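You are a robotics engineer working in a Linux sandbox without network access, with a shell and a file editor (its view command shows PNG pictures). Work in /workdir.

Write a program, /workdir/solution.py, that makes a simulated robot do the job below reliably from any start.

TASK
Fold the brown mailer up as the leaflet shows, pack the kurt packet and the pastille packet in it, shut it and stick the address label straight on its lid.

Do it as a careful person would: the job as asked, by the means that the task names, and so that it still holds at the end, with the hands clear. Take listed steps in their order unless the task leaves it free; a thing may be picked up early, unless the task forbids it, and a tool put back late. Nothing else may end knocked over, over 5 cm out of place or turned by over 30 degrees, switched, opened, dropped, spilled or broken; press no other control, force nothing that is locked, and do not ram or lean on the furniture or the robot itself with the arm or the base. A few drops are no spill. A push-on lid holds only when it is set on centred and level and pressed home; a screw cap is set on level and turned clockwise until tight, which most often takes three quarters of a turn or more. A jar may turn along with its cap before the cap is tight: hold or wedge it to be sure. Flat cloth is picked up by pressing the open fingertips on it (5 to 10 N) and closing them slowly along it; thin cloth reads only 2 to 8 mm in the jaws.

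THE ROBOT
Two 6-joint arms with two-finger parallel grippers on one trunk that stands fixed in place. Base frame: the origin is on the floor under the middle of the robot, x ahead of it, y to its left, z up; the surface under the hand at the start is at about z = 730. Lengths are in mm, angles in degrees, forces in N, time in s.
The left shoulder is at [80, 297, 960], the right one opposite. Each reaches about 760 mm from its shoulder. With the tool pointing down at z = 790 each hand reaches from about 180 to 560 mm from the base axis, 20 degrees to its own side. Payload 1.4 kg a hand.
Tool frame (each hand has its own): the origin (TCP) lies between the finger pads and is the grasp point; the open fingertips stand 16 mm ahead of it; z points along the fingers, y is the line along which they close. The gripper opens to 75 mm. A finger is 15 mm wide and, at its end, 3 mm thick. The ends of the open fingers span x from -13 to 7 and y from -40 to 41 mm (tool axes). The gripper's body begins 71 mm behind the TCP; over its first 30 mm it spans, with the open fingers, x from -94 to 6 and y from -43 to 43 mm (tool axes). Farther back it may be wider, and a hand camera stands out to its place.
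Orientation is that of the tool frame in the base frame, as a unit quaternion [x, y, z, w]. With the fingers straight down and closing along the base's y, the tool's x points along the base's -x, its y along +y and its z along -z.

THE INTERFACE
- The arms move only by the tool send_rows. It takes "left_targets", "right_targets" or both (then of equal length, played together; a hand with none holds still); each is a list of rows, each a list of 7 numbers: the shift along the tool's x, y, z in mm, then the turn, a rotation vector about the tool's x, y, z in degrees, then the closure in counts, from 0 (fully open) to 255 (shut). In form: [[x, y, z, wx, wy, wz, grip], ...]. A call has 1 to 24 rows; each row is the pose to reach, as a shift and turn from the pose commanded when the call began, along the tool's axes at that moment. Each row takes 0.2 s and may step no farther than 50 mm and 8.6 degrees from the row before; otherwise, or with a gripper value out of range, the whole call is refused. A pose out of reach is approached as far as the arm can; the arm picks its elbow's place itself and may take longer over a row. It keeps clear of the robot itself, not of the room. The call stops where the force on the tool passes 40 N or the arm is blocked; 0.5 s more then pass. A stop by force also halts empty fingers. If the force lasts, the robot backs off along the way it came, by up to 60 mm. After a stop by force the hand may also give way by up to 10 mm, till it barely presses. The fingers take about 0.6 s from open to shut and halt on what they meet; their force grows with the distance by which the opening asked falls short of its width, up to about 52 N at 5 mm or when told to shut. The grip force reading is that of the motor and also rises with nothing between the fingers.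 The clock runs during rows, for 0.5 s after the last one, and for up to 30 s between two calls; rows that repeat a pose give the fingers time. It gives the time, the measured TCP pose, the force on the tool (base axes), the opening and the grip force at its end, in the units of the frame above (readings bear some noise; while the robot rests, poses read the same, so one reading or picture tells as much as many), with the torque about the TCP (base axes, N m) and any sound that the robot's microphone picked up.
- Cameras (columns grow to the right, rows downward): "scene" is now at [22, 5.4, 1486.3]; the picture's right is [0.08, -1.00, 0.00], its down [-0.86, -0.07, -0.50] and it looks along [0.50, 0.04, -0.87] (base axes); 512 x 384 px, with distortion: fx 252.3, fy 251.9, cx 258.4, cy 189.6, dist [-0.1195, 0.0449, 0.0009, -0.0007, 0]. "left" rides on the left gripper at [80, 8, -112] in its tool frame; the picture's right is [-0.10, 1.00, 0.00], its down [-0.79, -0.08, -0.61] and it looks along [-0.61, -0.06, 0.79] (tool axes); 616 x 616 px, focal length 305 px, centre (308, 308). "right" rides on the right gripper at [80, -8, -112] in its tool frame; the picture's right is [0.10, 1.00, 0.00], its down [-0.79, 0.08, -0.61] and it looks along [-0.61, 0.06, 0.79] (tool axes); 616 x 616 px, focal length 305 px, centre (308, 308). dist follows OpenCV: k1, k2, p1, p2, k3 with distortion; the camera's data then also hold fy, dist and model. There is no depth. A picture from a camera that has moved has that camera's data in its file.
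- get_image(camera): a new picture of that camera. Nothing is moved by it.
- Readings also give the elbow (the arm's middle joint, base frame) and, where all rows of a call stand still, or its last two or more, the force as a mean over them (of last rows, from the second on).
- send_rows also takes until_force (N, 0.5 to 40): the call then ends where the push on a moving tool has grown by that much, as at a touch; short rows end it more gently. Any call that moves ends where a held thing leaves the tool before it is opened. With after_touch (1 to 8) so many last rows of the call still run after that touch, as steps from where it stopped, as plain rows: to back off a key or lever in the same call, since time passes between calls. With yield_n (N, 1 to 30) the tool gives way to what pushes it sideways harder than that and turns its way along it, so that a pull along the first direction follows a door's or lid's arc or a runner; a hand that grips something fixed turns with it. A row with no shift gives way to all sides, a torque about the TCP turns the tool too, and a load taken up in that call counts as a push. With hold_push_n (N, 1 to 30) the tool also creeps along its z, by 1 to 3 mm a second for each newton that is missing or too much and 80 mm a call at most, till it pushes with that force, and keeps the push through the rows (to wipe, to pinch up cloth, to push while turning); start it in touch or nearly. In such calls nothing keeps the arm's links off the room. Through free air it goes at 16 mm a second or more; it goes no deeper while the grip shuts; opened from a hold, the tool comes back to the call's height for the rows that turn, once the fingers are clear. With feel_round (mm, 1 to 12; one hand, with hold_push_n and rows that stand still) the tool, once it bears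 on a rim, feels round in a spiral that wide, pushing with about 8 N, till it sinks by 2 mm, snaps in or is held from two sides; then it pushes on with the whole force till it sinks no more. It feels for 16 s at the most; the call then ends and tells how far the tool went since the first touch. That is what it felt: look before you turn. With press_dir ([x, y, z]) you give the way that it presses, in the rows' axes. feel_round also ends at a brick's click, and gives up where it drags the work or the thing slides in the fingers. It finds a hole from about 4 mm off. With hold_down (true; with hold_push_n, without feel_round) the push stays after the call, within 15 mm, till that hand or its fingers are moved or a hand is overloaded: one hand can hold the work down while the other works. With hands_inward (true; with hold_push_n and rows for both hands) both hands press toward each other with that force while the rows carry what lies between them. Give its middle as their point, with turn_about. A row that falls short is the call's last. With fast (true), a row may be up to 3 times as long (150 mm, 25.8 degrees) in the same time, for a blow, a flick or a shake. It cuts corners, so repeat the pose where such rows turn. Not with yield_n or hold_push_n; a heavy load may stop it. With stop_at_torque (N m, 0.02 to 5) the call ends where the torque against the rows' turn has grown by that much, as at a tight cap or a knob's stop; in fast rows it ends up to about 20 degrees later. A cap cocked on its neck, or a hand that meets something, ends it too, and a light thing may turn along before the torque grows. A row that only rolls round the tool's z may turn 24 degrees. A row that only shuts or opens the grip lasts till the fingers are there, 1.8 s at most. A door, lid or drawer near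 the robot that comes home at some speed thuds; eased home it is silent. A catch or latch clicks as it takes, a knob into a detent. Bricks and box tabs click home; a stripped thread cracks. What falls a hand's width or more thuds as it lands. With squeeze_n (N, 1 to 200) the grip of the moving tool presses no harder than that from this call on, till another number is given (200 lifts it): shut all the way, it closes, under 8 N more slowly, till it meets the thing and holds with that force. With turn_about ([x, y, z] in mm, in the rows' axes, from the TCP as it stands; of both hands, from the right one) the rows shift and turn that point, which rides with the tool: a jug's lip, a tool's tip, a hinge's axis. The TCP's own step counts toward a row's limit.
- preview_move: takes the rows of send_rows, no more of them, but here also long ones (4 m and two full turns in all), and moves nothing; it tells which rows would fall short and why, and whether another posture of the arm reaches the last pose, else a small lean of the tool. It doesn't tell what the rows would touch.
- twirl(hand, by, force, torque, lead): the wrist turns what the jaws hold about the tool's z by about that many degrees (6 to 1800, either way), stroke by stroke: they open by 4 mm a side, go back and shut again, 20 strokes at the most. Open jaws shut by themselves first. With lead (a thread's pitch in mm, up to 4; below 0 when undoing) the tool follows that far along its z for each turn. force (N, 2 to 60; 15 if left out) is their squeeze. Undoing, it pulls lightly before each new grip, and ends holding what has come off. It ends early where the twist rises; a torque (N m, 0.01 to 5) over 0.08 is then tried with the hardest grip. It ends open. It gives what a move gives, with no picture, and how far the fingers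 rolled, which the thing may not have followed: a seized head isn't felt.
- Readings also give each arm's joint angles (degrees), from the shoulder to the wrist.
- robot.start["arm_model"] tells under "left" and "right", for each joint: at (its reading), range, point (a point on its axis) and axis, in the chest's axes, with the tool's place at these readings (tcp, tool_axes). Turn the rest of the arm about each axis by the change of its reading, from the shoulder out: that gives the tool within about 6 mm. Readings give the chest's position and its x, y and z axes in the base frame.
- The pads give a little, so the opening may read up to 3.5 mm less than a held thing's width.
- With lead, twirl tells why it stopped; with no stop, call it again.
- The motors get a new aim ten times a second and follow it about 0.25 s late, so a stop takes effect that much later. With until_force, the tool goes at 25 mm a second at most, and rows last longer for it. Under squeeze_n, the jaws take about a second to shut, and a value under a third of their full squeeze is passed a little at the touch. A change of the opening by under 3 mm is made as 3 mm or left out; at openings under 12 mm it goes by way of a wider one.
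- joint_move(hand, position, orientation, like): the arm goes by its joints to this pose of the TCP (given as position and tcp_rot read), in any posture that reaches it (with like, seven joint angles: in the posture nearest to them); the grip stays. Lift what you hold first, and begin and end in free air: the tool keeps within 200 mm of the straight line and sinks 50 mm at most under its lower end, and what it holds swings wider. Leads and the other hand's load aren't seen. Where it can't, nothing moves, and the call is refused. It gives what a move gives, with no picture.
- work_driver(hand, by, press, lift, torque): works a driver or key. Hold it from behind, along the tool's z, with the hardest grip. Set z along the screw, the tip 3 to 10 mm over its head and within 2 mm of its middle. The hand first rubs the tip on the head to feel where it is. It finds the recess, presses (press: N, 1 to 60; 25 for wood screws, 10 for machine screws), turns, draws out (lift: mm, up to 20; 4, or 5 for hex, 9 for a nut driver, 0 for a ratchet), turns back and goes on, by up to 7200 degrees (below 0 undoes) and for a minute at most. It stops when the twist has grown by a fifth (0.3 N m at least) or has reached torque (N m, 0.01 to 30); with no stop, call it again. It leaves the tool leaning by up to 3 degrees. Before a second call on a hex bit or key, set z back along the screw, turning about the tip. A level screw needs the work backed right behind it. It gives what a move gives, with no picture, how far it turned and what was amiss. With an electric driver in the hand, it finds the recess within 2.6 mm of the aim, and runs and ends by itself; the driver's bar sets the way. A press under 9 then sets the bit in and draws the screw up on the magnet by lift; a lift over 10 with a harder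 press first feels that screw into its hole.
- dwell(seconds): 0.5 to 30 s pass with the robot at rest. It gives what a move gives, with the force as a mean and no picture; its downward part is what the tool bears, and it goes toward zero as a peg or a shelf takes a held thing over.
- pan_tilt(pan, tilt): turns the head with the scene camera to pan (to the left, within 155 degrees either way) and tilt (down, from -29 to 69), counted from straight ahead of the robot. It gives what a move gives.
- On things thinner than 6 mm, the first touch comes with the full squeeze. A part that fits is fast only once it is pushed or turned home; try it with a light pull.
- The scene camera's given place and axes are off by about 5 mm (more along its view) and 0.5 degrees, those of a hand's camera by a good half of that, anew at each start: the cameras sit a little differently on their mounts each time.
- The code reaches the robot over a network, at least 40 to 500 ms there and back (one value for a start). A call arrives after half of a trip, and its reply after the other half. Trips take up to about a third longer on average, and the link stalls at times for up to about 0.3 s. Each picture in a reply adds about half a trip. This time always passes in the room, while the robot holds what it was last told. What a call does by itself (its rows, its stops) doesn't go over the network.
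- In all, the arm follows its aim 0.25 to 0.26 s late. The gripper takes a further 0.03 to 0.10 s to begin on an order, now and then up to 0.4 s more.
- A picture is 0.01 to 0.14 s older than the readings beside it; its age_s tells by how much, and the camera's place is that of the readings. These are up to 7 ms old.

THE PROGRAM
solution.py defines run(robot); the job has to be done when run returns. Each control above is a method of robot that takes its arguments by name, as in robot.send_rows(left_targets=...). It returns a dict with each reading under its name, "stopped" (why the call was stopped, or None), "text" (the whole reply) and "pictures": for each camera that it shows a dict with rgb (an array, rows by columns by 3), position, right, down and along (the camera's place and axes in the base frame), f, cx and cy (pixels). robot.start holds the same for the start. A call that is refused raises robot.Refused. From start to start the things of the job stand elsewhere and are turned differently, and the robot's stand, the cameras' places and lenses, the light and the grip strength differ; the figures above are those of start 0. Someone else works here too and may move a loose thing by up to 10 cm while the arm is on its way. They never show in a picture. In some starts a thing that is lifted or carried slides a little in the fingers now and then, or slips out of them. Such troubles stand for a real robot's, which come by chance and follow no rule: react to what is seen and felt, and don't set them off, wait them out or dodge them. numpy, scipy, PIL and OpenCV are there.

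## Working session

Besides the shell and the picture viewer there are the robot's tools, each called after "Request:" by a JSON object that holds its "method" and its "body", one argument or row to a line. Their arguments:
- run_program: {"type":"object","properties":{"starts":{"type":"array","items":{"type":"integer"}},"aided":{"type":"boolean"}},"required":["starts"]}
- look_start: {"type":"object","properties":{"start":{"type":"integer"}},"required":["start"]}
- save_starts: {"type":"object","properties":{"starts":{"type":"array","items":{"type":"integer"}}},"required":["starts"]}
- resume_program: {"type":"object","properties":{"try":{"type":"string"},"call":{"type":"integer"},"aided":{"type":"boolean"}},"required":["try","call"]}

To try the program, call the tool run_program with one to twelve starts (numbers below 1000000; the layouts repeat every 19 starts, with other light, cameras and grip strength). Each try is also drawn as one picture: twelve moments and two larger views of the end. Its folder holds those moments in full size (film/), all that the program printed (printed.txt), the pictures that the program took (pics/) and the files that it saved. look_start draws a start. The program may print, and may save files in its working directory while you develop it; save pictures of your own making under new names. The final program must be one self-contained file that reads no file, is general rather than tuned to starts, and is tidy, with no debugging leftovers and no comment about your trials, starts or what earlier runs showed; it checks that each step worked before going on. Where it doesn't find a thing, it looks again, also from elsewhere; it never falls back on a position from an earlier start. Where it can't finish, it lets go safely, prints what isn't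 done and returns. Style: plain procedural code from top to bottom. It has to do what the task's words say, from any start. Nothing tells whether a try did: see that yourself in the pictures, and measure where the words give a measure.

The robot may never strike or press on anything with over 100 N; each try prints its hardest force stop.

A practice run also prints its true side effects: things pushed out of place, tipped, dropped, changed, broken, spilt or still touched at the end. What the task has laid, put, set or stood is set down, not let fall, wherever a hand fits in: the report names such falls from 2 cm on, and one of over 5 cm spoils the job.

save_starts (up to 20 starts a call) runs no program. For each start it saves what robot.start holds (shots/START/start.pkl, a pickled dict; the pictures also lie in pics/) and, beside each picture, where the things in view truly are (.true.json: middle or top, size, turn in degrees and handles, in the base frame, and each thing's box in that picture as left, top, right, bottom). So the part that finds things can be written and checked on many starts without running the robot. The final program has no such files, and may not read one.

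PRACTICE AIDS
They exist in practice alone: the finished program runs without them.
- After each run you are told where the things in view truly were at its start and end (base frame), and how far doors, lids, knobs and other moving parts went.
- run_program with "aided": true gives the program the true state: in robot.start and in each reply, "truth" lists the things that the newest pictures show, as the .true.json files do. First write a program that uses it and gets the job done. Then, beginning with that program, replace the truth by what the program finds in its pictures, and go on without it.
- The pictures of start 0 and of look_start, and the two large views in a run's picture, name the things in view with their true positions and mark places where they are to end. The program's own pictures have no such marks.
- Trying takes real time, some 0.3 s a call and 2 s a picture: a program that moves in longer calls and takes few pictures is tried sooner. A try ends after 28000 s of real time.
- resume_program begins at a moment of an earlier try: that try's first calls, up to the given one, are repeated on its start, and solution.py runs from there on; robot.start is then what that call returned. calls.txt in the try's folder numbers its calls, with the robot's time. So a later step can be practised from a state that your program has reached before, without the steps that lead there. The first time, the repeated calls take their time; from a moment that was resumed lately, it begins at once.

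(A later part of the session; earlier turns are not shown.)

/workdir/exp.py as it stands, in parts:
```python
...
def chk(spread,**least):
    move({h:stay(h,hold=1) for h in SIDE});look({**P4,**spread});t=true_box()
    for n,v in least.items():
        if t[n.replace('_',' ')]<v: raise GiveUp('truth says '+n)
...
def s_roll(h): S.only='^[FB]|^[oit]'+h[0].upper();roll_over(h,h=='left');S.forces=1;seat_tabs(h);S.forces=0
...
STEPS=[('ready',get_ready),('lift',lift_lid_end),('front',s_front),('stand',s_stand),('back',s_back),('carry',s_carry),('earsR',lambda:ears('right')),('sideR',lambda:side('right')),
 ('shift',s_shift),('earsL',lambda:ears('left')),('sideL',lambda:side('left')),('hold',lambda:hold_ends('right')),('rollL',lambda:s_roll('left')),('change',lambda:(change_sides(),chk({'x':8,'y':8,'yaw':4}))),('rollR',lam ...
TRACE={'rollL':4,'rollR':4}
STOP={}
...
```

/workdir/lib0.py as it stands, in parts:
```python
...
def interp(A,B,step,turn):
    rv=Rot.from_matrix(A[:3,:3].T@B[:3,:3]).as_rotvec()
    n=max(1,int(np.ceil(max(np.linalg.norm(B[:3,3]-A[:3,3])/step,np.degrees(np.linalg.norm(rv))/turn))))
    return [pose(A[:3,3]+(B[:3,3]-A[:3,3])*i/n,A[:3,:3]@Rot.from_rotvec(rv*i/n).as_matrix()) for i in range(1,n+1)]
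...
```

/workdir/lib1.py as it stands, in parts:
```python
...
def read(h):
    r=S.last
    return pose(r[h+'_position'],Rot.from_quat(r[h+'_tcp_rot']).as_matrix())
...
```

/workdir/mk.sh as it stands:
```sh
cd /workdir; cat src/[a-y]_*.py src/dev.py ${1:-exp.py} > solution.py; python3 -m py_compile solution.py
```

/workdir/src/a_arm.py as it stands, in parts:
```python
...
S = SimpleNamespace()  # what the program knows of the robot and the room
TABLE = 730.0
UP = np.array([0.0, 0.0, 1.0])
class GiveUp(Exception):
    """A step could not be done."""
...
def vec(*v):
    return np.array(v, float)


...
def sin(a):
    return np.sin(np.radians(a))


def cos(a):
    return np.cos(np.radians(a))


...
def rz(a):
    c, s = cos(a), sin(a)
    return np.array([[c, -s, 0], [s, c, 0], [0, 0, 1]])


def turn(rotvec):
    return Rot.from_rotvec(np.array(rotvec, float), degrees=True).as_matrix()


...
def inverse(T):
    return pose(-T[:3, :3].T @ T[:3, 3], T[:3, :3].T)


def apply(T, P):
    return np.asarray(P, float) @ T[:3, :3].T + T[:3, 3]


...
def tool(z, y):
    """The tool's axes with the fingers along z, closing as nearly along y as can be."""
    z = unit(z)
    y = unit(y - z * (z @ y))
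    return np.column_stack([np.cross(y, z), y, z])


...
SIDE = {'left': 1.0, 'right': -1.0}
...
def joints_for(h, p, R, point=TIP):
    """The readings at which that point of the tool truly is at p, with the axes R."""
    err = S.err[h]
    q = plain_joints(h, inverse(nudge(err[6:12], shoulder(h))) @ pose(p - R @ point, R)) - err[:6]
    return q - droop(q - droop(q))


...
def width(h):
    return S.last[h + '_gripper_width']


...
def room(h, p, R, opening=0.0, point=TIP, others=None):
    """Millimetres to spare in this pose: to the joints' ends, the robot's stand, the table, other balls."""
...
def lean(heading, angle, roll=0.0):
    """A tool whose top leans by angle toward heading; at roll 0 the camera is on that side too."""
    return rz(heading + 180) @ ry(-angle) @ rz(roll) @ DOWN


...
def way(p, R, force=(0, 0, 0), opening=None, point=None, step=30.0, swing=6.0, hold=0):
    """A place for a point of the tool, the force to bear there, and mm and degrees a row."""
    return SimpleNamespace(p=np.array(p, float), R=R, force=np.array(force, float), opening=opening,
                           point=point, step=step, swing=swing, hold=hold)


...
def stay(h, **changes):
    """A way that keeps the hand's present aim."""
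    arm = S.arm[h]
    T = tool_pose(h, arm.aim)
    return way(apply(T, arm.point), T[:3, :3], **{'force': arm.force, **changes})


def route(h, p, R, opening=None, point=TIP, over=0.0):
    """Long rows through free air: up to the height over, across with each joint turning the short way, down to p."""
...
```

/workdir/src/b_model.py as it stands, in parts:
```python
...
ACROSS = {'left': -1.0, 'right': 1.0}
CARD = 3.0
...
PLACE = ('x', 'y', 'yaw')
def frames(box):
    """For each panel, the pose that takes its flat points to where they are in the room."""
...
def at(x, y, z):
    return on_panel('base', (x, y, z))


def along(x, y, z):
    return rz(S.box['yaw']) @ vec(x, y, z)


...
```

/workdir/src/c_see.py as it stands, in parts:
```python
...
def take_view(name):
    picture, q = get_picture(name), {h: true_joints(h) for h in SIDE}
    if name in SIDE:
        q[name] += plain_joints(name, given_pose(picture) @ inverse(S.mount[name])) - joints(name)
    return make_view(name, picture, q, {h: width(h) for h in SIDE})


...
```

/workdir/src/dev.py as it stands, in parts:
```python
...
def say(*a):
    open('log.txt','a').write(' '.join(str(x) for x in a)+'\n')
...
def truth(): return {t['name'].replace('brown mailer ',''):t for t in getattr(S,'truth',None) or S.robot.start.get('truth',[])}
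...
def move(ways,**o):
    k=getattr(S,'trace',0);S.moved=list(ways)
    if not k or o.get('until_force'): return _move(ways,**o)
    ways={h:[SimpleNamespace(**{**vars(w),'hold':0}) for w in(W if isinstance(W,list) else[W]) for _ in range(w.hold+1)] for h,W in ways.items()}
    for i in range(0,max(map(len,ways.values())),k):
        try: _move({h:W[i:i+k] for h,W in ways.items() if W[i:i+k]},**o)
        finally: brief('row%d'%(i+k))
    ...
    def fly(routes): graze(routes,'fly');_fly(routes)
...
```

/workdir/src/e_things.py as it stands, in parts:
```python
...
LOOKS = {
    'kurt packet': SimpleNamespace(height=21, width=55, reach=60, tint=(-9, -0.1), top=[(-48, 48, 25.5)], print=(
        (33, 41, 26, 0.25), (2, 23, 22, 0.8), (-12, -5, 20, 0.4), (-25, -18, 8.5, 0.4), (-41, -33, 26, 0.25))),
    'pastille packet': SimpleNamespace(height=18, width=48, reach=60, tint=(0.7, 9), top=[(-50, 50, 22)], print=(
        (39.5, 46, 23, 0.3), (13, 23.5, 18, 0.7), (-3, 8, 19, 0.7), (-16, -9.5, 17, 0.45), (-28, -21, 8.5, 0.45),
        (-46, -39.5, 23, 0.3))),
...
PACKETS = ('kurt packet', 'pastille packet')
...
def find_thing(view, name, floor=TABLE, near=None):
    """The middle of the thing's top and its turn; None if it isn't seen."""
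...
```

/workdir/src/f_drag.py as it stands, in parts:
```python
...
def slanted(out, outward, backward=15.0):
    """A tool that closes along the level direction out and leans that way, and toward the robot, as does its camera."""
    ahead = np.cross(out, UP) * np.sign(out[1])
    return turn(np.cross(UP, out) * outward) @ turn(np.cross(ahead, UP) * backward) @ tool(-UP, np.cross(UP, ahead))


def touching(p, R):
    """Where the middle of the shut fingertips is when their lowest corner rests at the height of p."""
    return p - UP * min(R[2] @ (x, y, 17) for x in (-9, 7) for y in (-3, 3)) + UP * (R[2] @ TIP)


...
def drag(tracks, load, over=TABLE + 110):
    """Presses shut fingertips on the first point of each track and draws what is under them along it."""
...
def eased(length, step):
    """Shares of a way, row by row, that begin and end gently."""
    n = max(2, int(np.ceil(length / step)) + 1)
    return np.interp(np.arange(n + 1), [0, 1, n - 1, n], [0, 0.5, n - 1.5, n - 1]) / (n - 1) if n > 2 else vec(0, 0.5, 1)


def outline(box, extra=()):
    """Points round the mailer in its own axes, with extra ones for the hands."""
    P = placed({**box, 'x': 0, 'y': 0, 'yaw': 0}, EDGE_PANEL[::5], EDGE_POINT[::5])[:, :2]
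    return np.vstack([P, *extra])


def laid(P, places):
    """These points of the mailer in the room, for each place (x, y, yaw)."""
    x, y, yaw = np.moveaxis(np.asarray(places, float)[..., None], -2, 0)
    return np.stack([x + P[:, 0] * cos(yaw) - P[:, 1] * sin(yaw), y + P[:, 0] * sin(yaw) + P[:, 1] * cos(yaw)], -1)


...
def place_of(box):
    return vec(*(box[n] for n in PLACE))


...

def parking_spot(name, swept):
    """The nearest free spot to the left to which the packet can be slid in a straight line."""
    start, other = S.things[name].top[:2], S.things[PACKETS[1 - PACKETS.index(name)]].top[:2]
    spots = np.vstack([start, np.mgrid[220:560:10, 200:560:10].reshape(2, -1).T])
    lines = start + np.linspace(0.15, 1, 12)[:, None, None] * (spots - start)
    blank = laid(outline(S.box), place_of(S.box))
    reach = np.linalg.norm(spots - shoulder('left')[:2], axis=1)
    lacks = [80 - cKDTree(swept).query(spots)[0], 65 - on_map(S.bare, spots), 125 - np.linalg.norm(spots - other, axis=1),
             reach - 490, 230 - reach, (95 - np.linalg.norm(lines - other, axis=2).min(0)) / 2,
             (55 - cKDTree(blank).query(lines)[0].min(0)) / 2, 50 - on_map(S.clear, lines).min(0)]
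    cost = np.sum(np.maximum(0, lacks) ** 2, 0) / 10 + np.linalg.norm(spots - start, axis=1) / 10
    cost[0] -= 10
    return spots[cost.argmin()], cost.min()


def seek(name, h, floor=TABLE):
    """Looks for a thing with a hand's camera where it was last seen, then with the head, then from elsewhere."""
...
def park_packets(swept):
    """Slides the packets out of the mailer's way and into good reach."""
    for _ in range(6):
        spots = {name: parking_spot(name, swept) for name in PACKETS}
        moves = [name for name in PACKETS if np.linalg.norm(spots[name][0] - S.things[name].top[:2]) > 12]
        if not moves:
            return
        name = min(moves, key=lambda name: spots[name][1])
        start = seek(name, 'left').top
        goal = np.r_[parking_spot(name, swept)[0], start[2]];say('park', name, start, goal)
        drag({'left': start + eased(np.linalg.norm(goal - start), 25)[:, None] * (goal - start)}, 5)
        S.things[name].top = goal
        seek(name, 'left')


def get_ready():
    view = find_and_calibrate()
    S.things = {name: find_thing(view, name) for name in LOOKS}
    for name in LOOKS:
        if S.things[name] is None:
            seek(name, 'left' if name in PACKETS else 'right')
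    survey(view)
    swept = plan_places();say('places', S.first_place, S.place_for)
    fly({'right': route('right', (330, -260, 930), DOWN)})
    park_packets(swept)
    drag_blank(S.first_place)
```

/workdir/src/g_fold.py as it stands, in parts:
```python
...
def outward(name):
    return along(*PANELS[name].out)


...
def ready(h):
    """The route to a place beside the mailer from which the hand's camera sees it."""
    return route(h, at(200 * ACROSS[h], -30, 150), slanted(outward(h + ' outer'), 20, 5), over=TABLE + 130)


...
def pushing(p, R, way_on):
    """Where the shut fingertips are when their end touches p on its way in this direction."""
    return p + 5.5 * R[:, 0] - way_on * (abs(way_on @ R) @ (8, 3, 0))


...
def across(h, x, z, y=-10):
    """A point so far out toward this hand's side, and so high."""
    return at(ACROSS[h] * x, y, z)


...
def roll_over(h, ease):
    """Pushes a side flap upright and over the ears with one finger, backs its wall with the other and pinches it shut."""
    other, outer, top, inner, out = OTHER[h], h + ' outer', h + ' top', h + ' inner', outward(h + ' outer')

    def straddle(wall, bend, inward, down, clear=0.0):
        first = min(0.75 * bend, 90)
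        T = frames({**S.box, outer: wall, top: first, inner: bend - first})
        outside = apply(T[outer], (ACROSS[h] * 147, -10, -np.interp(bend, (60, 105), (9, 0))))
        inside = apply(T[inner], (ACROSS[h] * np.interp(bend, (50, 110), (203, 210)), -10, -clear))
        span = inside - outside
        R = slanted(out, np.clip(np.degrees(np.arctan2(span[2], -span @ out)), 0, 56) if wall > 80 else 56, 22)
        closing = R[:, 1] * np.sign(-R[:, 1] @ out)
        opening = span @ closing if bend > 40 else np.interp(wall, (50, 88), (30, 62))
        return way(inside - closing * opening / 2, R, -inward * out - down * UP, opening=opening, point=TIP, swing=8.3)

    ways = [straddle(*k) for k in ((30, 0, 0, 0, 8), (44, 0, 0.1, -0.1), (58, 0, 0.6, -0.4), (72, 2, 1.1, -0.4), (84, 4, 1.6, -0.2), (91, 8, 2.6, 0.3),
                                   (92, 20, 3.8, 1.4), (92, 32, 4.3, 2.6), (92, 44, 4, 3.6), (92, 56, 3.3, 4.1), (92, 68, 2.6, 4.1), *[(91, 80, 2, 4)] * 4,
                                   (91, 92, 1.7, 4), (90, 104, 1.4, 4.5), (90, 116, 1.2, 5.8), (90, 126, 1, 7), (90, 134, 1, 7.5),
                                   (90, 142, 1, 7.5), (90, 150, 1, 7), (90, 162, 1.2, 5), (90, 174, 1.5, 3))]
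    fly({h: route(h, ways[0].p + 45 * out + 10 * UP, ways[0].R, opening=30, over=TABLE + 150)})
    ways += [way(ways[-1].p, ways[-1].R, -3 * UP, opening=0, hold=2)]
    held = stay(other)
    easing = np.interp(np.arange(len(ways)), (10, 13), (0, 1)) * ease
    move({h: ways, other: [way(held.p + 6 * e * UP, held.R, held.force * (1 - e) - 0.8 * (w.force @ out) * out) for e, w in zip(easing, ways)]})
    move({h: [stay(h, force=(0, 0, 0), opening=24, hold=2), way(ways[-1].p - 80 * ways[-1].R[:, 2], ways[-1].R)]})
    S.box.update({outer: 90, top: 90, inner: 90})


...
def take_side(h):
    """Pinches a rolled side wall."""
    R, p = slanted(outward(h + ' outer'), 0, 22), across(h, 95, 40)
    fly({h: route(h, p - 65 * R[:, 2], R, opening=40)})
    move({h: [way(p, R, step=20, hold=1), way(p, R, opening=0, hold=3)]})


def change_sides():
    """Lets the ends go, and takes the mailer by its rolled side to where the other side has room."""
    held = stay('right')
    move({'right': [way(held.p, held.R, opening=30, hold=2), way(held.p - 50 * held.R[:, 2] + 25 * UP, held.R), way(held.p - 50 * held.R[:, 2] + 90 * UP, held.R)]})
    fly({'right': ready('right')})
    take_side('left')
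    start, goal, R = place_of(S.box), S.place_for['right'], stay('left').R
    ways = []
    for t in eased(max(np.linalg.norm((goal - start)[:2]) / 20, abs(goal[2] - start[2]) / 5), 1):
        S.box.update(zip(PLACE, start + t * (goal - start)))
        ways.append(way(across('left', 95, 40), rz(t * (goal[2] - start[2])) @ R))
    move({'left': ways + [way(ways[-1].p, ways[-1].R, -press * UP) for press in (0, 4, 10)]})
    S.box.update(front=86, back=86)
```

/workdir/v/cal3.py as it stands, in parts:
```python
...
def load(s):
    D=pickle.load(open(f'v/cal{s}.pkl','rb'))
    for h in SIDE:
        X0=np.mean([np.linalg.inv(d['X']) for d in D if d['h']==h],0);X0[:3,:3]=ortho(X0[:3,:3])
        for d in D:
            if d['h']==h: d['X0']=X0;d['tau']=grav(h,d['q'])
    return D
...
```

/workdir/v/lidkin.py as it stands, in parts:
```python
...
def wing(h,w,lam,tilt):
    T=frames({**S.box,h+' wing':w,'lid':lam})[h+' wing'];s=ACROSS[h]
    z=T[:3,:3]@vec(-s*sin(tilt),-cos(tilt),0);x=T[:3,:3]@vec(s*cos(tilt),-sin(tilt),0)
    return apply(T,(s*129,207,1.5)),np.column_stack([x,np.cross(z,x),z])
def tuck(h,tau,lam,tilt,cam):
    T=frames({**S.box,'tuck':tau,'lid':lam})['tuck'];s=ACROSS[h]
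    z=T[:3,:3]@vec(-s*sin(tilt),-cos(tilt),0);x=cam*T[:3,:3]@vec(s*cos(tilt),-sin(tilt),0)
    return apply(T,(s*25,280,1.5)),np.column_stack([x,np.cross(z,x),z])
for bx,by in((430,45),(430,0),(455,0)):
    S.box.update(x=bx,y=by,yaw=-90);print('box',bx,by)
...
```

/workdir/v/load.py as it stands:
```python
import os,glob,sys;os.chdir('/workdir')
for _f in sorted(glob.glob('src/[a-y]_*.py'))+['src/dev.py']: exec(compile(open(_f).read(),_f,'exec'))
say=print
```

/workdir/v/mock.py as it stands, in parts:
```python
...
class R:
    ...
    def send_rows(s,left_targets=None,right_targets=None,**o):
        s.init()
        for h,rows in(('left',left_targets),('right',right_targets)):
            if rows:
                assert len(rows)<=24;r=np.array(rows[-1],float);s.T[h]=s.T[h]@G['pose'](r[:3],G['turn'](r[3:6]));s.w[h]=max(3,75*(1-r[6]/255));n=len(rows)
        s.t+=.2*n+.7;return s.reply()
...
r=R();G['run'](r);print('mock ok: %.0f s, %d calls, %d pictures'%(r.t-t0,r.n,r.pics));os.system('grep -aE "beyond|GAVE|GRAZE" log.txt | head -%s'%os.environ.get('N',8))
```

```bash
cd /workdir; python3 - <<'E'
s=open('src/g_fold.py').read()
s=s.replace("""    move({h: [stay(h, force=(0, 0, 0), opening=24, hold=2), way(ways[-1].p - 80 * ways[-1].R[:, 2], ways[-1].R)]})
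""","""    p, R = ways[-1].p, ways[-1].R
    move({h: [way(p, R, -6 * UP, hold=2), way(p - 4 * UP, R, -10 * UP), way(p - 8 * UP, R, -12 * UP, hold=2)]}, squeeze_n=7)
    move({h: [way(p - 4 * UP, R, -3 * UP), way(p, R, opening=24, hold=2), way(p - 80 * R[:, 2], R)]}, squeeze_n=200)
""")
a=s.index("def change_sides")
s=s[:a]+'''def slide_by_side(goal, press):
    """Slides the mailer, pinched by its left wall, to this place and bears down on it there."""
    start, R, ways = place_of(S.box), stay('left').R, []
    for t in eased(max(np.linalg.norm((goal - start)[:2]) / 20, abs(goal[2] - start[2]) / 5), 1):
        S.box.update(zip(PLACE, start + t * (goal - start)))
        ways.append(way(across('left', 95, 40), rz(t * (goal[2] - start[2])) @ R))
    move({'left': ways + [way(ways[-1].p, ways[-1].R, -share * press * UP) for share in (0, 0.4, 1)]})


def change_sides():
    """Lets the ends go, and takes the mailer by its rolled side to where the other side has room."""
    held = stay('right')
    move({'right': [way(held.p, held.R, opening=30, hold=2)] + [way(held.p - 50 * held.R[:, 2] + z * UP, held.R) for z in (25, 90)]})
    fly({'right': ready('right')})
    take_side('left')
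    slide_by_side(S.place_for['right'], 10)
    S.box.update(front=86, back=87)


def set_for_packing():
    fly({'right': ready('right')})
    slide_by_side(vec(440, 30, -90), 0)
    held = stay('left')
    move({'left': [way(held.p, held.R, opening=36, hold=2), way(held.p - 75 * held.R[:, 2], held.R)]})
    fly({'left': ready('left')})
'''
open('src/g_fold.py','w').write(s)
open('src/h_pack.py','w').write('''

# ---------------------------------------------------------------- packing and shutting

def take_packet(name):
    """Grips a packet across its width, a little short of its middle, and lifts it; False if it isn't held then."""
    packet, size = seek(name, 'left'), LOOKS[name].width

    def grip(heading):
        R = lean(heading, 25)
        return touching(np.r_[packet.top[:2] + 10 * vec(cos(heading), sin(heading)), TABLE + 3], R), R

    p, R = max((grip(packet.yaw + side) for side in (90, -90)), key=lambda g: min(room('left', g[0] + z * UP, g[1], 75) for z in (10, 90)))
    fly({'left': route('left', p + 40 * UP, R, opening=75, over=TABLE + 100)})
    move({'left': [way(p + 15 * UP, R), way(p, R, step=8, hold=1), way(p, R, opening=0, hold=5)]}, squeeze_n=25)
    say('  grip', width('left'), p, S.last['left_gripper_force'])
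    move({'left': [way(p + 10 * UP, R), way(p + 95 * UP, R, hold=1)]})
    return abs(width('left') - size) < 7


def put_packet(name, x):
    R, size = lean(S.box['yaw'] - 90, 25), LOOKS[name].width
    p = touching(at(x, -4, CARD + 3), R)
    move({'left': route('left', at(-210, -35, 100), R)[:-1] + [way(at(x, -20, 100), R, step=40), way(at(x, -9, 85), R, hold=1)]})
    move({'left': [way(at(x, -4, 60), R, step=15), way(p + 8 * UP, R, step=15), way(p, R, step=4), way(p, R, -3 * UP, hold=1)]})
    move({'left': [way(p, R, opening=size + 8, hold=2), way(p + 30 * UP, R, step=15), way(at(x, -20, 115), R, hold=1)]}, squeeze_n=200)


def pack():
    for name, x in zip(PACKETS, (-29, 33)):
        if not take_packet(name):
            raise GiveUp('the %s was not held' % name)
        put_packet(name, x)
        found = find_thing(take_view('left'), name, TABLE + CARD, near=at(x, 5, 0))
        say('  put', name, found and (apply(inverse(frames(S.box)['base']), found.top), found.yaw, found.score), truth().get(name))
        fly({'left': [way(at(-200, -40, 130), stay('left').R, step=60)]})


def on_flap(name, p, toward, camera, **angles):
    """A pinch at this point of a panel, with the fingers along one way in the panel and the camera to another."""
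    T = frames({**S.box, **angles})[name]
    return apply(T, (*p, CARD / 2)), T[:3, :3] @ tool(toward, np.cross(toward, camera))


def fold_wings():
    """Pinches both wings of the lid, turns them in and lowers the lid till they are between the side walls."""
    def pinch(h, wing, lid, clear=0.0, down=0.0, **more):
        s = ACROSS[h]
        p, R = on_flap(h + ' wing', (s * 127, 208), vec(-s * sin(33), -cos(33), 0), vec(s, 0, 0), lid=lid, **{h + ' wing': wing})
        return way(p - clear * R[:, 2], R, -down * UP, swing=8.3, **more)

    fly({h: route(h, pinch(h, 0, 0, 60).p, pinch(h, 0, 0).R, opening=50, over=TABLE + 170) for h in SIDE})
    move({h: [pinch(h, 0, 0, 20), pinch(h, 0, 0, hold=1), pinch(h, 0, 0, opening=0, hold=3)] for h in SIDE})
    move({h: [pinch(h, a, -1, down=1) for a in np.linspace(4, 98, 14)] + [pinch(h, 98, -1, down=2, hold=1)]
          + [pinch(h, np.interp(a, (15, 36), (98, 94)), a, down=3) for a in (3, 8, 14, 20, 26, 32, 38, 38)] for h in SIDE})
    move({h: [pinch(h, 94, 36, down=1), pinch(h, 92, 34, opening=24, hold=2), pinch(h, 92, 32, 30), pinch(h, 80, 25, 70)] for h in SIDE})
    S.box.update({'lid': 26, 'left wing': 88, 'right wing': 88})


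def bend_tuck():
    """Pinches the tuck, bends it forward and draws the lid down by it."""
    def pinch(lid, tuck, clear=0.0, down=0.0, **more):
        p, R = on_flap('tuck', (-20, 282), vec(sin(55), -cos(55), 0), vec(1, 0, 0), lid=lid, tuck=tuck)
        return way(p - clear * R[:, 2], R, -down * UP, swing=8.3, **more)

    start = S.box['lid']
    first = pinch(start, 0, 85)
    fly({'left': route('left', first.p, first.R, opening=70, over=TABLE + 200), 'right': ready('right')})
    move({'left': [pinch(start, 0, 30), pinch(start, 0, hold=1), pinch(start, 0, opening=0, hold=3)]})
    ways = [pinch(np.interp(a, (0, 30), (start, 23)), a, down=3) for a in (4, 10, 17, 24, 31, 38, 45, 52, 58, 64, 64)]
    ways += [pinch(a, 87 - a, down=4) for a in (29, 36, 43, 50, 54, 54)]
    move({'left': ways + [pinch(52, 30, down=1), pinch(50, 30, opening=36, hold=2), pinch(50, 30, 85)]})
    S.box.update(lid=48, tuck=29)


def tuck_in():
    """One fingertip bends the tuck under and leads its edge in behind the front wall; the other bears on the lid."""
    start, front, holding = dict(S.box), outward('front'), slanted(outward('left outer'), 20, 0)

    def on_tuck(lid, tuck, push=0.0, draw=0.0, clear=0.0):
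        T = frames({**S.box, 'lid': lid, 'tuck': tuck})['tuck']
        R = lean(S.box['yaw'] - 90, np.interp(lid + tuck, (85, 150), (35, 58)), 90)
        p = apply(T, (0, 289, -clear))
        return way(pushing(p, R, T[:3, 2]), R, push * T[:3, 2] + draw * T[:3, 1])

    def on_lid(lid, push=0.0, back=0.0, clear=0.0):
        T = frames({**S.box, 'lid': lid})['lid']
        return way(pushing(apply(T, (0, 154, -clear)), holding, T[:3, 2]), holding, push * T[:3, 2] + back * front)

    first, above = on_tuck(start['lid'], start['tuck'], clear=30), on_lid(start['lid'], clear=25)
    fly({'right': route('right', first.p, first.R, opening=0, over=TABLE + 190), 'left': route('left', above.p, holding, opening=0, over=TABLE + 200)})
    steps = [(48, 30, 0, 0, 0), (48, 32, 1, 0, 2), (48, 42, 2.5, -0.5, 4), (48, 52, 4.2, -1.5, 4), (48, 62, 5.8, -2.3, 4), (48, 72, 6, -2, 4), (48, 82, 5.5, -1, 4),
             (49, 92, 5, 0, 4), (50, 102, 5, 0.5, 4), (52, 112, 5, 1, 5), (55, 115, 5, 1.3, 7), (59, 115, 5, 1.3, 9), (63, 114, 4.7, 1.3, 10),
             (67, 112, 4.5, 1.3, 11), (71, 110, 4.3, 1.3, 11), (74, 108, 4, 1.3, 11), (74, 108, 4, 1.3, 11)]
    last = on_tuck(74, 100)
    move({'right': [on_tuck(lid, tuck, push, draw) for lid, tuck, push, draw, _ in steps] + [way(last.p, last.R), way(last.p + 40 * front + 15 * UP, last.R)],
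          'left': [on_lid(lid, press, max(0, push * sin(lid + tuck - 90) - press * cos(lid) - 1)) for lid, tuck, push, _, press in steps] + [on_lid(74, 10)]})
    move({'left': [on_lid(74, 4), on_lid(74), on_lid(74, clear=40)]})
    S.box.update(lid=74, tuck=98)


def press_lid():
    R = slanted(outward('left outer'), 15, 5)
    p = touching(at(0, -35, 66), R)
    fly({'right': ready('right'), 'left': route('left', p + 55 * UP, R, opening=50)})
    move({'left': [way(p + z * UP, R, -3 * UP) for z in (30, 20, 10, 0)] + [way(p, R, -7 * UP), way(p, R, -12 * UP, hold=2)] + [way(p, R, -5 * UP), way(p, R), way(p + 70 * UP, R)]})
    S.box.update(lid=90, tuck=90)
''')
e=open('exp.py').read()
e=e.replace("('rollR',lambda:(s_roll('right'),chk({})))]","""('rollR',lambda:(s_roll('right'),set_for_packing(),chk({'x':6,'y':6,'yaw':3},right_inner=85))),
 ('pack',lambda:(pack(),chk({'x':5,'y':5,'yaw':3}))),('wings',lambda:(lidonly(),fold_wings(),chk({'x':6,'y':6,'yaw':3,'lid':8}))),('tuck',lambda:(lidonly(),bend_tuck(),chk({'x':6,'y':6,'yaw':3,'lid':6,'tuck':6}))),
 ('enter',lambda:(lidonly(),tuck_in(),chk({}))),('press',lambda:(lidonly(),press_lid(),chk({})))]
def lidonly(): S.only='^[FBw]|lid|tuck'""")
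e=e.replace("TRACE={'rollL':4,'rollR':4}","TRACE={'rollR':7,'wings':6,'tuck':5,'enter':3}")
open('exp.py','w').write(e)
E
sh mk.sh; N=60 python3 v/mock.py 56 271.4 | uniq
```

```text
  GRAZE move t275 left -5 row 9 ball 6 left inner
GRAZE ---- done rollL 292.7
GRAZE ---- done change 305.9
  GRAZE move t309 right 0 row 8 ball 7 right inner
  GRAZE move t311 right -3 row 0 ball 7 right inner
GRAZE ---- done rollR 338.2
  GRAZE fly t341 left -28 row 5 stand
  GRAZE move t343 left -28 row 9 stand
  GRAZE move t346 left -28 row 2 stand
GAVE UP the kurt packet was not held
mock ok: 76 s, 32 calls, 7 pictures
```

```bash
cd /workdir; cat > v/gripmap.py <<'E'
import pickle,sys
exec(open('v/load.py').read())
vars(S).update(pickle.load(open('ck/56_307.6.pkl','rb')));S.clear=S.clear*0+500
def best(x,y,yaw,L):
    def grip(heading):
        R = lean(heading, L);return touching(vec(x+10*cos(heading),y+10*sin(heading),TABLE+3), R), R
    return max(min(room('left', g[0] + z * UP, g[1], 75) for z in (10, 90)) for g in (grip(yaw+s) for s in(90,-90)))
for L in(25,18):
  print('lean',L,'y:',list(range(200,561,40)))
  for x in range(260,561,30): print(x,[round(min(best(x,y,yaw,L) for yaw in range(0,180,10))) for y in range(200,561,40)])
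E
python3 v/gripmap.py
```

```text
lean 25 y: [200, 240, 280, 320, 360, 400, 440, 480, 520, 560]
260 [-44, -44, -44, -44, -44, -44, -44, -44, -26, 6]
290 [-44, -44, -44, -44, -44, -44, -44, -30, -5, 23]
320 [-26, -26, -26, -26, -26, -26, -18, -6, 16, 43]
350 [4, 4, 4, 4, 4, 4, 9, 21, 40, 64]
380 [34, 34, 34, 34, 34, 34, 38, 48, 65, 80]
410 [64, 64, 64, 64, 64, 64, 67, 77, 80, 89]
440 [90, 72, 89, 80, 80, 89, 75, 94, 78, 78]
470 [95, 76, 90, 81, 85, 87, 83, 86, 64, 50]
500 [80, 80, 87, 82, 83, 81, 70, 60, 44, 7]
530 [54, 63, 64, 65, 62, 55, 47, 24, 8, -53]
560 [14, 32, 32, 33, 30, 14, 6, -53, -53, -53]
lean 18 y: [200, 240, 280, 320, 360, 400, 440, 480, 520, 560]
260 [-44, -44, -44, -44, -44, -44, -44, -43, -15, 18]
290 [-44, -44, -44, -44, -44, -44, -37, -19, 6, 35]
320 [-15, -15, -15, -15, -15, -15, -8, 5, 27, 55]
350 [15, 15, 15, 15, 15, 15, 20, 33, 52, 76]
380 [45, 45, 45, 45, 45, 45, 49, 60, 77, 95]
410 [75, 75, 75, 75, 75, 75, 79, 88, 94, 94]
440 [105, 88, 104, 96, 95, 104, 90, 106, 87, 81]
470 [105, 90, 104, 96, 99, 100, 93, 90, 71, 55]
500 [86, 90, 92, 93, 89, 86, 76, 65, 49, 16]
530 [60, 68, 70, 70, 67, 60, 52, 31, 10, -53]
560 [22, 37, 38, 39, 35, 22, 9, -53, -53, -53]
```

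```bash
cd /workdir; python3 - <<'E'
s=open('src/f_drag.py').read()
s=s.replace("def parking_spot(name, swept):","def parking_spot(name, swept, ahead=0):")
s=s.replace("reach - 490, 230 - reach, (95","reach - 490, 230 - reach, ahead - spots[:, 0], (95")
a=s.index("        start = seek(name, 'left').top\n");b=s.index("def get_ready")
s=s[:a]+'''        seek(name, 'left')
        shove(name, parking_spot(name, swept)[0])


def shove(name, spot):
    start = S.things[name].top
    goal = np.r_[spot, start[2]];say('park', name, start, goal)
    drag({'left': start + eased(np.linalg.norm(goal - start), 25)[:, None] * (goal - start)}, 5)
    S.things[name].top = goal
    seek(name, 'left')


'''+s[b:]
open('src/f_drag.py','w').write(s)
s=open('src/h_pack.py').read()
a=s.index("def take_packet");b=s.index("    fly({'left': route('left', p + 40 * UP")
s=s[:a]+'''def packet_grip(name):
    """The better of the two grips across a packet's width, a little short of its middle, and the room that it has."""
    packet, other = S.things[name], S.things[PACKETS[1 - PACKETS.index(name)]]
    near = np.vstack([laid(outline(S.box), place_of(S.box)), laid(np.mgrid[-25:26:25, -50:51:20].reshape(2, -1).T, np.r_[other.top[:2], other.yaw])])
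    fingers = laid(np.mgrid[-45:46:90, -30:31:15].reshape(2, -1).T, np.r_[packet.top[:2], packet.yaw])
    grips = []
    for heading in packet.yaw + vec(90, -90):
        R = lean(heading, 25)
        p = touching(np.r_[packet.top[:2] + 10 * vec(cos(heading), sin(heading)), TABLE + 3], R)
        grips.append((p, R, min(cKDTree(near).query(fingers)[0].min() - 20, *(room('left', p + z * UP, R, 75) for z in (10, 90)))))
    return max(grips, key=lambda grip: grip[2])


def take_packet(name):
    """Grips a packet and lifts it, first sliding it to where there is room for that; False if it isn't held then."""
    size = LOOKS[name].width
    seek(name, 'left')
    for _ in range(3):
        p, R, spare = packet_grip(name)
        if spare > 0:
            break
        shove(name, parking_spot(name, laid(outline(S.box, [(x, y) for x in (-150, -200) for y in (-60, 0, 60)]), place_of(S.box)), 375)[0])
'''+s[b:]
s=s.replace("        put_packet(name, x)\n","        put_packet(name, x)\n        S.things[name] = SimpleNamespace(top=at(x, 6, CARD + LOOKS[name].height), yaw=S.box['yaw'])\n")
open('src/h_pack.py','w').write(s)
m=open('v/mock.py').read()
m=m.replace("s.w[h]=max(3,75*(1-r[6]/255))","s.w[h]=max(51 if o.get('squeeze_n')==25 or (s.w[h]==51 and r[6]==255) else 3,75*(1-r[6]/255))")
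open('v/mock.py','w').write(m)
E
sh mk.sh; N=60 python3 v/mock.py 56 271.4 | uniq
```

```text
Traceback (most recent call last):
  File "/workdir/v/mock.py", line 47, in <module>
    r=R();G['run'](r);print('mock ok: %.0f s, %d calls, %d pictures'%(r.t-t0,r.n,r.pics));os.system('grep -aE "beyond|GAVE|GRAZE" log.txt | head -%s'%os.environ.get('N',8))
          ~~~~~~~~^^^
  File "solution.py", line 1743, in run
    try: work()
         ~~~~^^
  File "solution.py", line 1739, in work
    f();S.stage=k+1;checkpoint(name);say('   ',str(angles()).replace("'",'').replace(': ',''))
    ~^^
  File "solution.py", line 1730, in <lambda>
    ('pack',lambda:(pack(),chk({'x':5,'y':5,'yaw':3}))),('wings',lambda:(lidonly(),fold_wings(),chk({'x':6,'y':6,'yaw':3,'lid':8}))),('tuck',lambda:(lidonly(),bend_tuck(),chk({'x':6,'y':6,'yaw':3,'lid':6,'tuck':6}))),
                    ~~~~^^
  File "solution.py", line 1528, in pack
    say('  put', name, found and (apply(inverse(frames(S.box)['base']), found.top), found.yaw, found.score), truth().get(name))
                                                                                               ^^^^^^^^^^^
AttributeError: 'types.SimpleNamespace' object has no attribute 'score'
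```

```bash
cd /workdir; sed -i "s/found.yaw, found.score), truth().get(name))/found.yaw, getattr(found,'score',0)), {k:v for k,v in truth().get(name,{}).items() if k in('centre','yaw','tilt')})/" src/h_pack.py; sh mk.sh; N=60 python3 v/mock.py 56 271.4 | uniq
```

```text
  GRAZE move t275 left -5 row 9 ball 6 left inner
GRAZE ---- done rollL 292.7
GRAZE ---- done change 305.9
  GRAZE move t309 right 0 row 8 ball 7 right inner
  GRAZE move t311 right -3 row 0 ball 7 right inner
GRAZE ---- done rollR 338.2
GRAZE ---- done pack 386.0
GRAZE ---- done wings 403.2
beyond reach left [409.2  50.  902.1] [ 13.9  40.1 146.5 -90.3  47.6  93.1]
beyond reach left [397.  50. 893.] [ 14.5  42.6 148.7 -95.   48.2  93.2]
beyond reach left [385.9  50.  882.6] [  15.2   46.   150.4 -100.1   48.8   93.3]
beyond reach left [409.2  50.  902.1] [ 13.9  40.1 146.5 -90.3  47.6  93.1]
beyond reach left [397.  50. 893.] [ 14.5  42.6 148.7 -95.   48.2  93.2]
beyond reach left [385.9  50.  882.6] [  15.2   46.   150.4 -100.1   48.8   93.3]
beyond reach left [380.2  50.  876. ] [  15.5   48.3  151.  -103.1   49.1   93.3]
beyond reach left [383.4  50.  882. ] [ 15.2  42.9 151.4 -94.2  48.8  95. ]
beyond reach left [386.5  50.  886.2] [ 15.   40.1 151.1 -89.6  48.5  95.6]
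beyond reach left [380.2  50.  876. ] [  15.5   48.3  151.  -103.1   49.1   93.3]
beyond reach left [383.4  50.  882. ] [ 15.2  42.9 151.4 -94.2  48.8  95. ]
beyond reach left [386.5  50.  886.2] [ 15.   40.1 151.1 -89.6  48.5  95.6]
beyond reach left [339.  119.6 897.2] [ 10.8  38.4 156.  -92.3  44.3  94.7]
beyond reach left [339.  119.6 897.2] [  5.9  36.9 160.6 -94.2  39.5  93.3]
beyond reach left [339.  119.6 897.2] [  0.1  35.1 164.7 -94.9  33.8  91.3]
  GRAZE move t417 left 2 row 3 stand
beyond reach left [386.5  50.  886.2] [ 15.   40.1 151.1 -89.6  48.5  95.6]
beyond reach left [339.  119.6 897.2] [ 10.8  38.4 156.  -92.3  44.3  94.7]
beyond reach left [339.  119.6 897.2] [  5.9  36.9 160.6 -94.2  39.5  93.3]
beyond reach left [339.  119.6 897.2] [  0.1  35.1 164.7 -94.9  33.8  91.3]
  GRAZE move t418 left 2 row 1 stand
beyond reach left [339.  119.6 897.2] [  0.1  35.1 164.7 -94.9  33.8  91.3]
GRAZE ---- done tuck 419.3
beyond reach left [499.   33.7 930. ] [21.7 67.1 11.9 91.4 68.6 28.3]
beyond reach left [506.  30. 930.] [22.5 67.8 11.9 93.6 70.1 25.4]
beyond reach left [506.   30.  836.8] [22.5 66.3 21.4 85.5 70.1 25.4]
beyond reach left [506.   30.  836.8] [22.5 69.2 22.  82.  70.1 25.4]
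beyond reach left [506.   30.  836.8] [22.5 74.6 17.5 81.1 70.1 25.4]
beyond reach left [499.   33.7 930. ] [21.7 67.1 11.9 91.4 68.6 28.3]
beyond reach left [506.  30. 930.] [22.5 67.8 11.9 93.6 70.1 25.4]
beyond reach left [506.   30.  836.8] [22.5 66.3 21.4 85.5 70.1 25.4]
beyond reach left [506.   30.  836.8] [22.5 69.2 22.  82.  70.1 25.4]
beyond reach left [506.   30.  836.8] [22.5 74.6 17.5 81.1 70.1 25.4]
beyond reach left [499.   33.7 930. ] [21.7 67.1 11.9 91.4 68.6 28.3]
beyond reach left [506.  30. 930.] [22.5 67.8 11.9 93.6 70.1 25.4]
beyond reach left [506.   30.  836.8] [22.5 66.3 21.4 85.5 70.1 25.4]
beyond reach left [506.   30.  836.8] [22.5 69.2 22.  82.  70.1 25.4]
beyond reach left [506.   30.  836.8] [22.5 74.6 17.5 81.1 70.1 25.4]
  GRAZE arms t425 14 [-7. 52. 78.] [  6. -48. 186.]
  GRAZE move t433 right -23 row 1 stand
  GRAZE move t436 right -23 row 1 stand
GRAZE ---- done enter 436.6
  GRAZE fly t437 right -15 row 0 stand
GRAZE ---- done press 445.1
mock ok: 174 s, 79 calls, 26 pictures
```

```bash
cd /workdir; python3 - <<'E'
s=open('v/lidkin.py').read()
s=s[:s.index('for bx,by')].replace("(s*25,280,1.5)","(s*60,287,1.5)")
s+='''
def holdlid(lam,o,b,clear=0):
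    R=slanted(outward('left outer'),o,b);T=frames({**S.box,'lid':lam})['lid'];return pushing(apply(T,(0,154,-clear)),R,T[:3,2]),R
def push(lam,tau,L,side,back=0):
    T = frames({**S.box, 'lid': lam, 'tuck': tau})['tuck'];y=T[:3,0]
    R=turn(along(0,1,0)*side)@lean(S.box['yaw']-90,L,90);return pushing(apply(T,(0,289,0)),R,T[:3,2])+back*outward('front'),R
for bx,by in((445,45),(445,70),(460,70),(460,100),(445,100)):
    S.box.update(x=bx,y=by,yaw=-90);print('box',bx,by)
    for h in SIDE: print('  wing',h,[round(room(h,*wing(h,w,l,33))) for w,l in((0,0),(45,0),(97,0),(97,38))],round(room(h,wing(h,0,0,33)[0]-60*wing(h,0,0,33)[1][:,2],wing(h,0,0,33)[1])))
    for tilt in(55,65,75):
        print('  tuck right',tilt,[round(room('right',*tuck('right',t,l,tilt,-1))) for t,l in((0,26),(40,23),(57,23),(67,23),(77,23),(30,50),(40,50))],joints_for('right',*tuck('right',0,26,tilt,-1)))
    print('  hold',[round(room('left',*holdlid(48,o,b,25))) for o,b in((20,0),(20,10),(35,0),(35,10),(50,10))])
    for side in(0,20): print('  push',side,[round(room('right',*push(l,t,L,side,k))) for l,t,L,k in((48,30,35,0),(48,62,44,0),(48,92,54,0),(74,108,58,0),(74,100,58,25),(74,108,50,0),(74,100,50,25))],joints_for('right',*push(48,30,35,side)))
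'''
exec(s)
E
```

```text
box 445 45
  wing left [59, 185, 137, 45] 0
  wing right [78, 185, 137, 57] 26
  tuck right 55 [14, 56, 40, -14, -62, -27, -80] [ 17.  24. 115.   0.  44. 111.]
  tuck right 65 [2, 53, 48, 5, -35, -15, -57] [ 15.  30. 116. -11.  34. 114.]
  tuck right 75 [-29, 42, 55, 24, -5, -4, -33] [ 14.  37. 116. -27.  25. 122.]
  hold [-7, 131, 92, 188, 158]
  push 0 [114, 82, 45, 9, -21, 25, -4] [ 61.  38.  80.  44. 121. -35.]
  push 20 [116, 87, 50, 9, -21, 27, -1] [ 57.  24. 101.  20. 110. -34.]
box 445 70
  wing left [51, 185, 137, 42] -10
  wing right [79, 185, 137, 60] 27
  tuck right 55 [-1, 50, 44, -7, -53, -19, -70] [ 20.  26. 114.  -3.  47. 115.]
  tuck right 65 [-14, 46, 51, 10, -27, -10, -49] [ 19.  31. 115. -15.  37. 119.]
  tuck right 75 [-46, 36, 57, 29, 3, 0, -27] [ 18.  39. 115. -31.  27. 126.]
  hold [37, 136, 98, 186, 153]
  push 0 [114, 82, 45, 9, -21, 25, -4] [ 63.  43.  71.  49. 122. -34.]
  push 20 [116, 87, 50, 9, -21, 27, -1] [ 59.  29.  94.  23. 111. -32.]
box 460 70
  wing left [37, 200, 151, 49] -30
  wing right [60, 200, 151, 68] 1
  tuck right 55 [2, 51, 54, 3, -42, -8, -57] [ 20.  28. 110.  -0.  46. 114.]
  tuck right 65 [-11, 48, 60, 21, -16, 2, -37] [ 18.  34. 111. -12.  36. 118.]
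  tuck right 75 [-43, 37, 68, 39, 13, 12, -15] [ 17.  41. 110. -29.  27. 126.]
  hold [-53, 122, 59, 170, 152]
  push 0 [128, 92, 57, 24, -6, 40, 11] [ 61.  44.  68.  49. 121. -35.]
  push 20 [129, 98, 61, 21, -6, 41, 13] [ 57.  30.  92.  23. 110. -34.]
box 460 100
  wing left [26, 196, 151, 45] -45
  wing right [37, 197, 131, 71] -42
  tuck right 55 [-13, 45, 60, 12, -31, 2, -45] [ 24.  30. 108.  -3.  49. 118.]
  tuck right 65 [-28, 41, 66, 28, -6, 9, -27] [ 22.  35. 109. -15.  39. 122.]
  tuck right 75 [-59, 31, 72, 47, 22, 18, -6] [ 21.  42. 108. -32.  30. 130.]
  hold [-6, 126, 71, 168, 146]
  push 0 [117, 92, 57, 24, -6, 40, 11] [ 63.  52.  55.  56. 122. -33.]
  push 20 [129, 98, 61, 23, -6, 41, 13] [ 59.  36.  83.  27. 112. -32.]
box 445 100
  wing left [40, 185, 137, 38] -23
  wing right [76, 185, 137, 62] 25
  tuck right 55 [-16, 43, 51, 3, -41, -9, -56] [ 25.  27. 112.  -5.  50. 119.]
  tuck right 65 [-31, 40, 56, 19, -16, -2, -38] [ 23.  33. 113. -18.  40. 123.]
  tuck right 75 [-62, 29, 62, 37, 13, 7, -17] [ 22.  40. 113. -35.  31. 130.]
  hold [52, 139, 93, 181, 147]
  push 0 [114, 82, 45, 9, -21, 25, -4] [ 64.  50.  58.  55. 122. -32.]
  push 20 [116, 87, 50, 9, -21, 27, -1] [ 61.  34.  86.  27. 112. -30.]
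```

```bash
cd /workdir; python3 - <<'E'
s=open('src/h_pack.py').read()
s=s.replace("""    fly({h: route(h, pinch(h, 0, 0, 60).p, pinch(h, 0, 0).R, opening=50, over=TABLE + 170) for h in SIDE})
    move({h: [pinch(h, 0, 0, 20), pinch(h, 0, 0, hold=1)""","""    fly({h: route(h, pinch(h, 0, 0).p + along(55 * ACROSS[h], 0, 10), pinch(h, 0, 0).R, opening=50) for h in SIDE})
    move({h: [pinch(h, 0, 0, hold=1)""")
s=s.replace("on_flap('tuck', (-20, 282), vec(sin(55), -cos(55), 0), vec(1, 0, 0), lid=lid, tuck=tuck)","on_flap('tuck', (55, 285), vec(-sin(57), -cos(57), 0), vec(-1, 0, 0), lid=lid, tuck=tuck)")
s=s.replace("""    first = pinch(start, 0, 85)
    fly({'left': route('left', first.p, first.R, opening=70, over=TABLE + 200), 'right': ready('right')})
    move({'left': [pinch(start, 0, 30)""","""    first = pinch(start, 0, 60)
    fly({'right': route('right', first.p, first.R, opening=70), 'left': ready('left')})
    move({'right': [pinch(start, 0, 30)""")
s=s.replace("(4, 10, 17, 24, 31, 38, 45, 52, 58, 64, 64)","(4, 10, 17, 24, 31, 38, 45, 52, 58, 62, 62)")
s=s.replace("""    ways += [pinch(a, 87 - a, down=4) for a in (29, 36, 43, 50, 54, 54)]
    move({'left': ways + [pinch(52, 30, down=1), pinch(50, 30, opening=36, hold=2), pinch(50, 30, 85)]})
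    S.box.update(lid=48, tuck=29)""","""    ways += [pinch(a, np.interp(a, (23, 53), (62, 27)), down=4) for a in (29, 36, 43, 49, 53, 53)]
    move({'right': ways + [pinch(50, 28, down=1), pinch(48, 28, opening=36, hold=2), pinch(48, 28, 60)]})
    S.box.update(lid=46, tuck=28)""")
s=s.replace("slanted(outward('left outer'), 20, 0)","slanted(outward('left outer'), 22, 10)").replace("(85, 150), (35, 58)), 90)","(85, 150), (35, 50)), 90)")
s=s.replace("way(last.p + 40 * front + 15 * UP, last.R)","way(last.p + 15 * front + 5 * UP, last.R), way(last.p + 15 * front + 60 * UP + along(40, 0, 0), last.R)")
s=s.replace("opening=0, over=TABLE + 200)})","opening=0, over=TABLE + 170)})")
open('src/h_pack.py','w').write(s)
s=open('src/g_fold.py').read()
s=s.replace("vec(440, 30, -90)","vec(448, 48, -90)")
open('src/g_fold.py','w').write(s)
E
sh mk.sh; N=60 python3 v/mock.py 56 271.4 | uniq
```

```text
  GRAZE move t275 left -5 row 9 ball 6 left inner
GRAZE ---- done rollL 292.7
GRAZE ---- done change 305.9
  GRAZE move t309 right 0 row 8 ball 7 right inner
  GRAZE move t311 right -3 row 0 ball 7 right inner
GRAZE ---- done rollR 337.8
GRAZE ---- done pack 386.8
GRAZE ---- done wings 402.9
beyond reach right [387.3  -7.  882. ] [ 23.   44.9 144.1 -89.5  55.8  95.6]
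GRAZE ---- done tuck 418.4
  GRAZE arms t423 12 [ 0. 66. 93.] [  4. -42. 199.]
  GRAZE arms t424 5 [-4. 23. 80.] [  9. -65. 139.]
  GRAZE arms t425 10 [-4. 23. 80.] [ 13. -53. 116.]
  GRAZE move t427 left 0 row 2 ball 14 tuck
  GRAZE arms t428 15 [-15. -10.  57.] [ 13. -40.  87.]
  GRAZE move t428 left -6 row 2 ball 14 tuck
  GRAZE move t429 left -8 row 0 ball 14 tuck
  GRAZE move t432 left -8 row 0 ball 14 tuck
GRAZE ---- done enter 434.7
GRAZE ---- done press 442.8
mock ok: 172 s, 78 calls, 26 pictures
```

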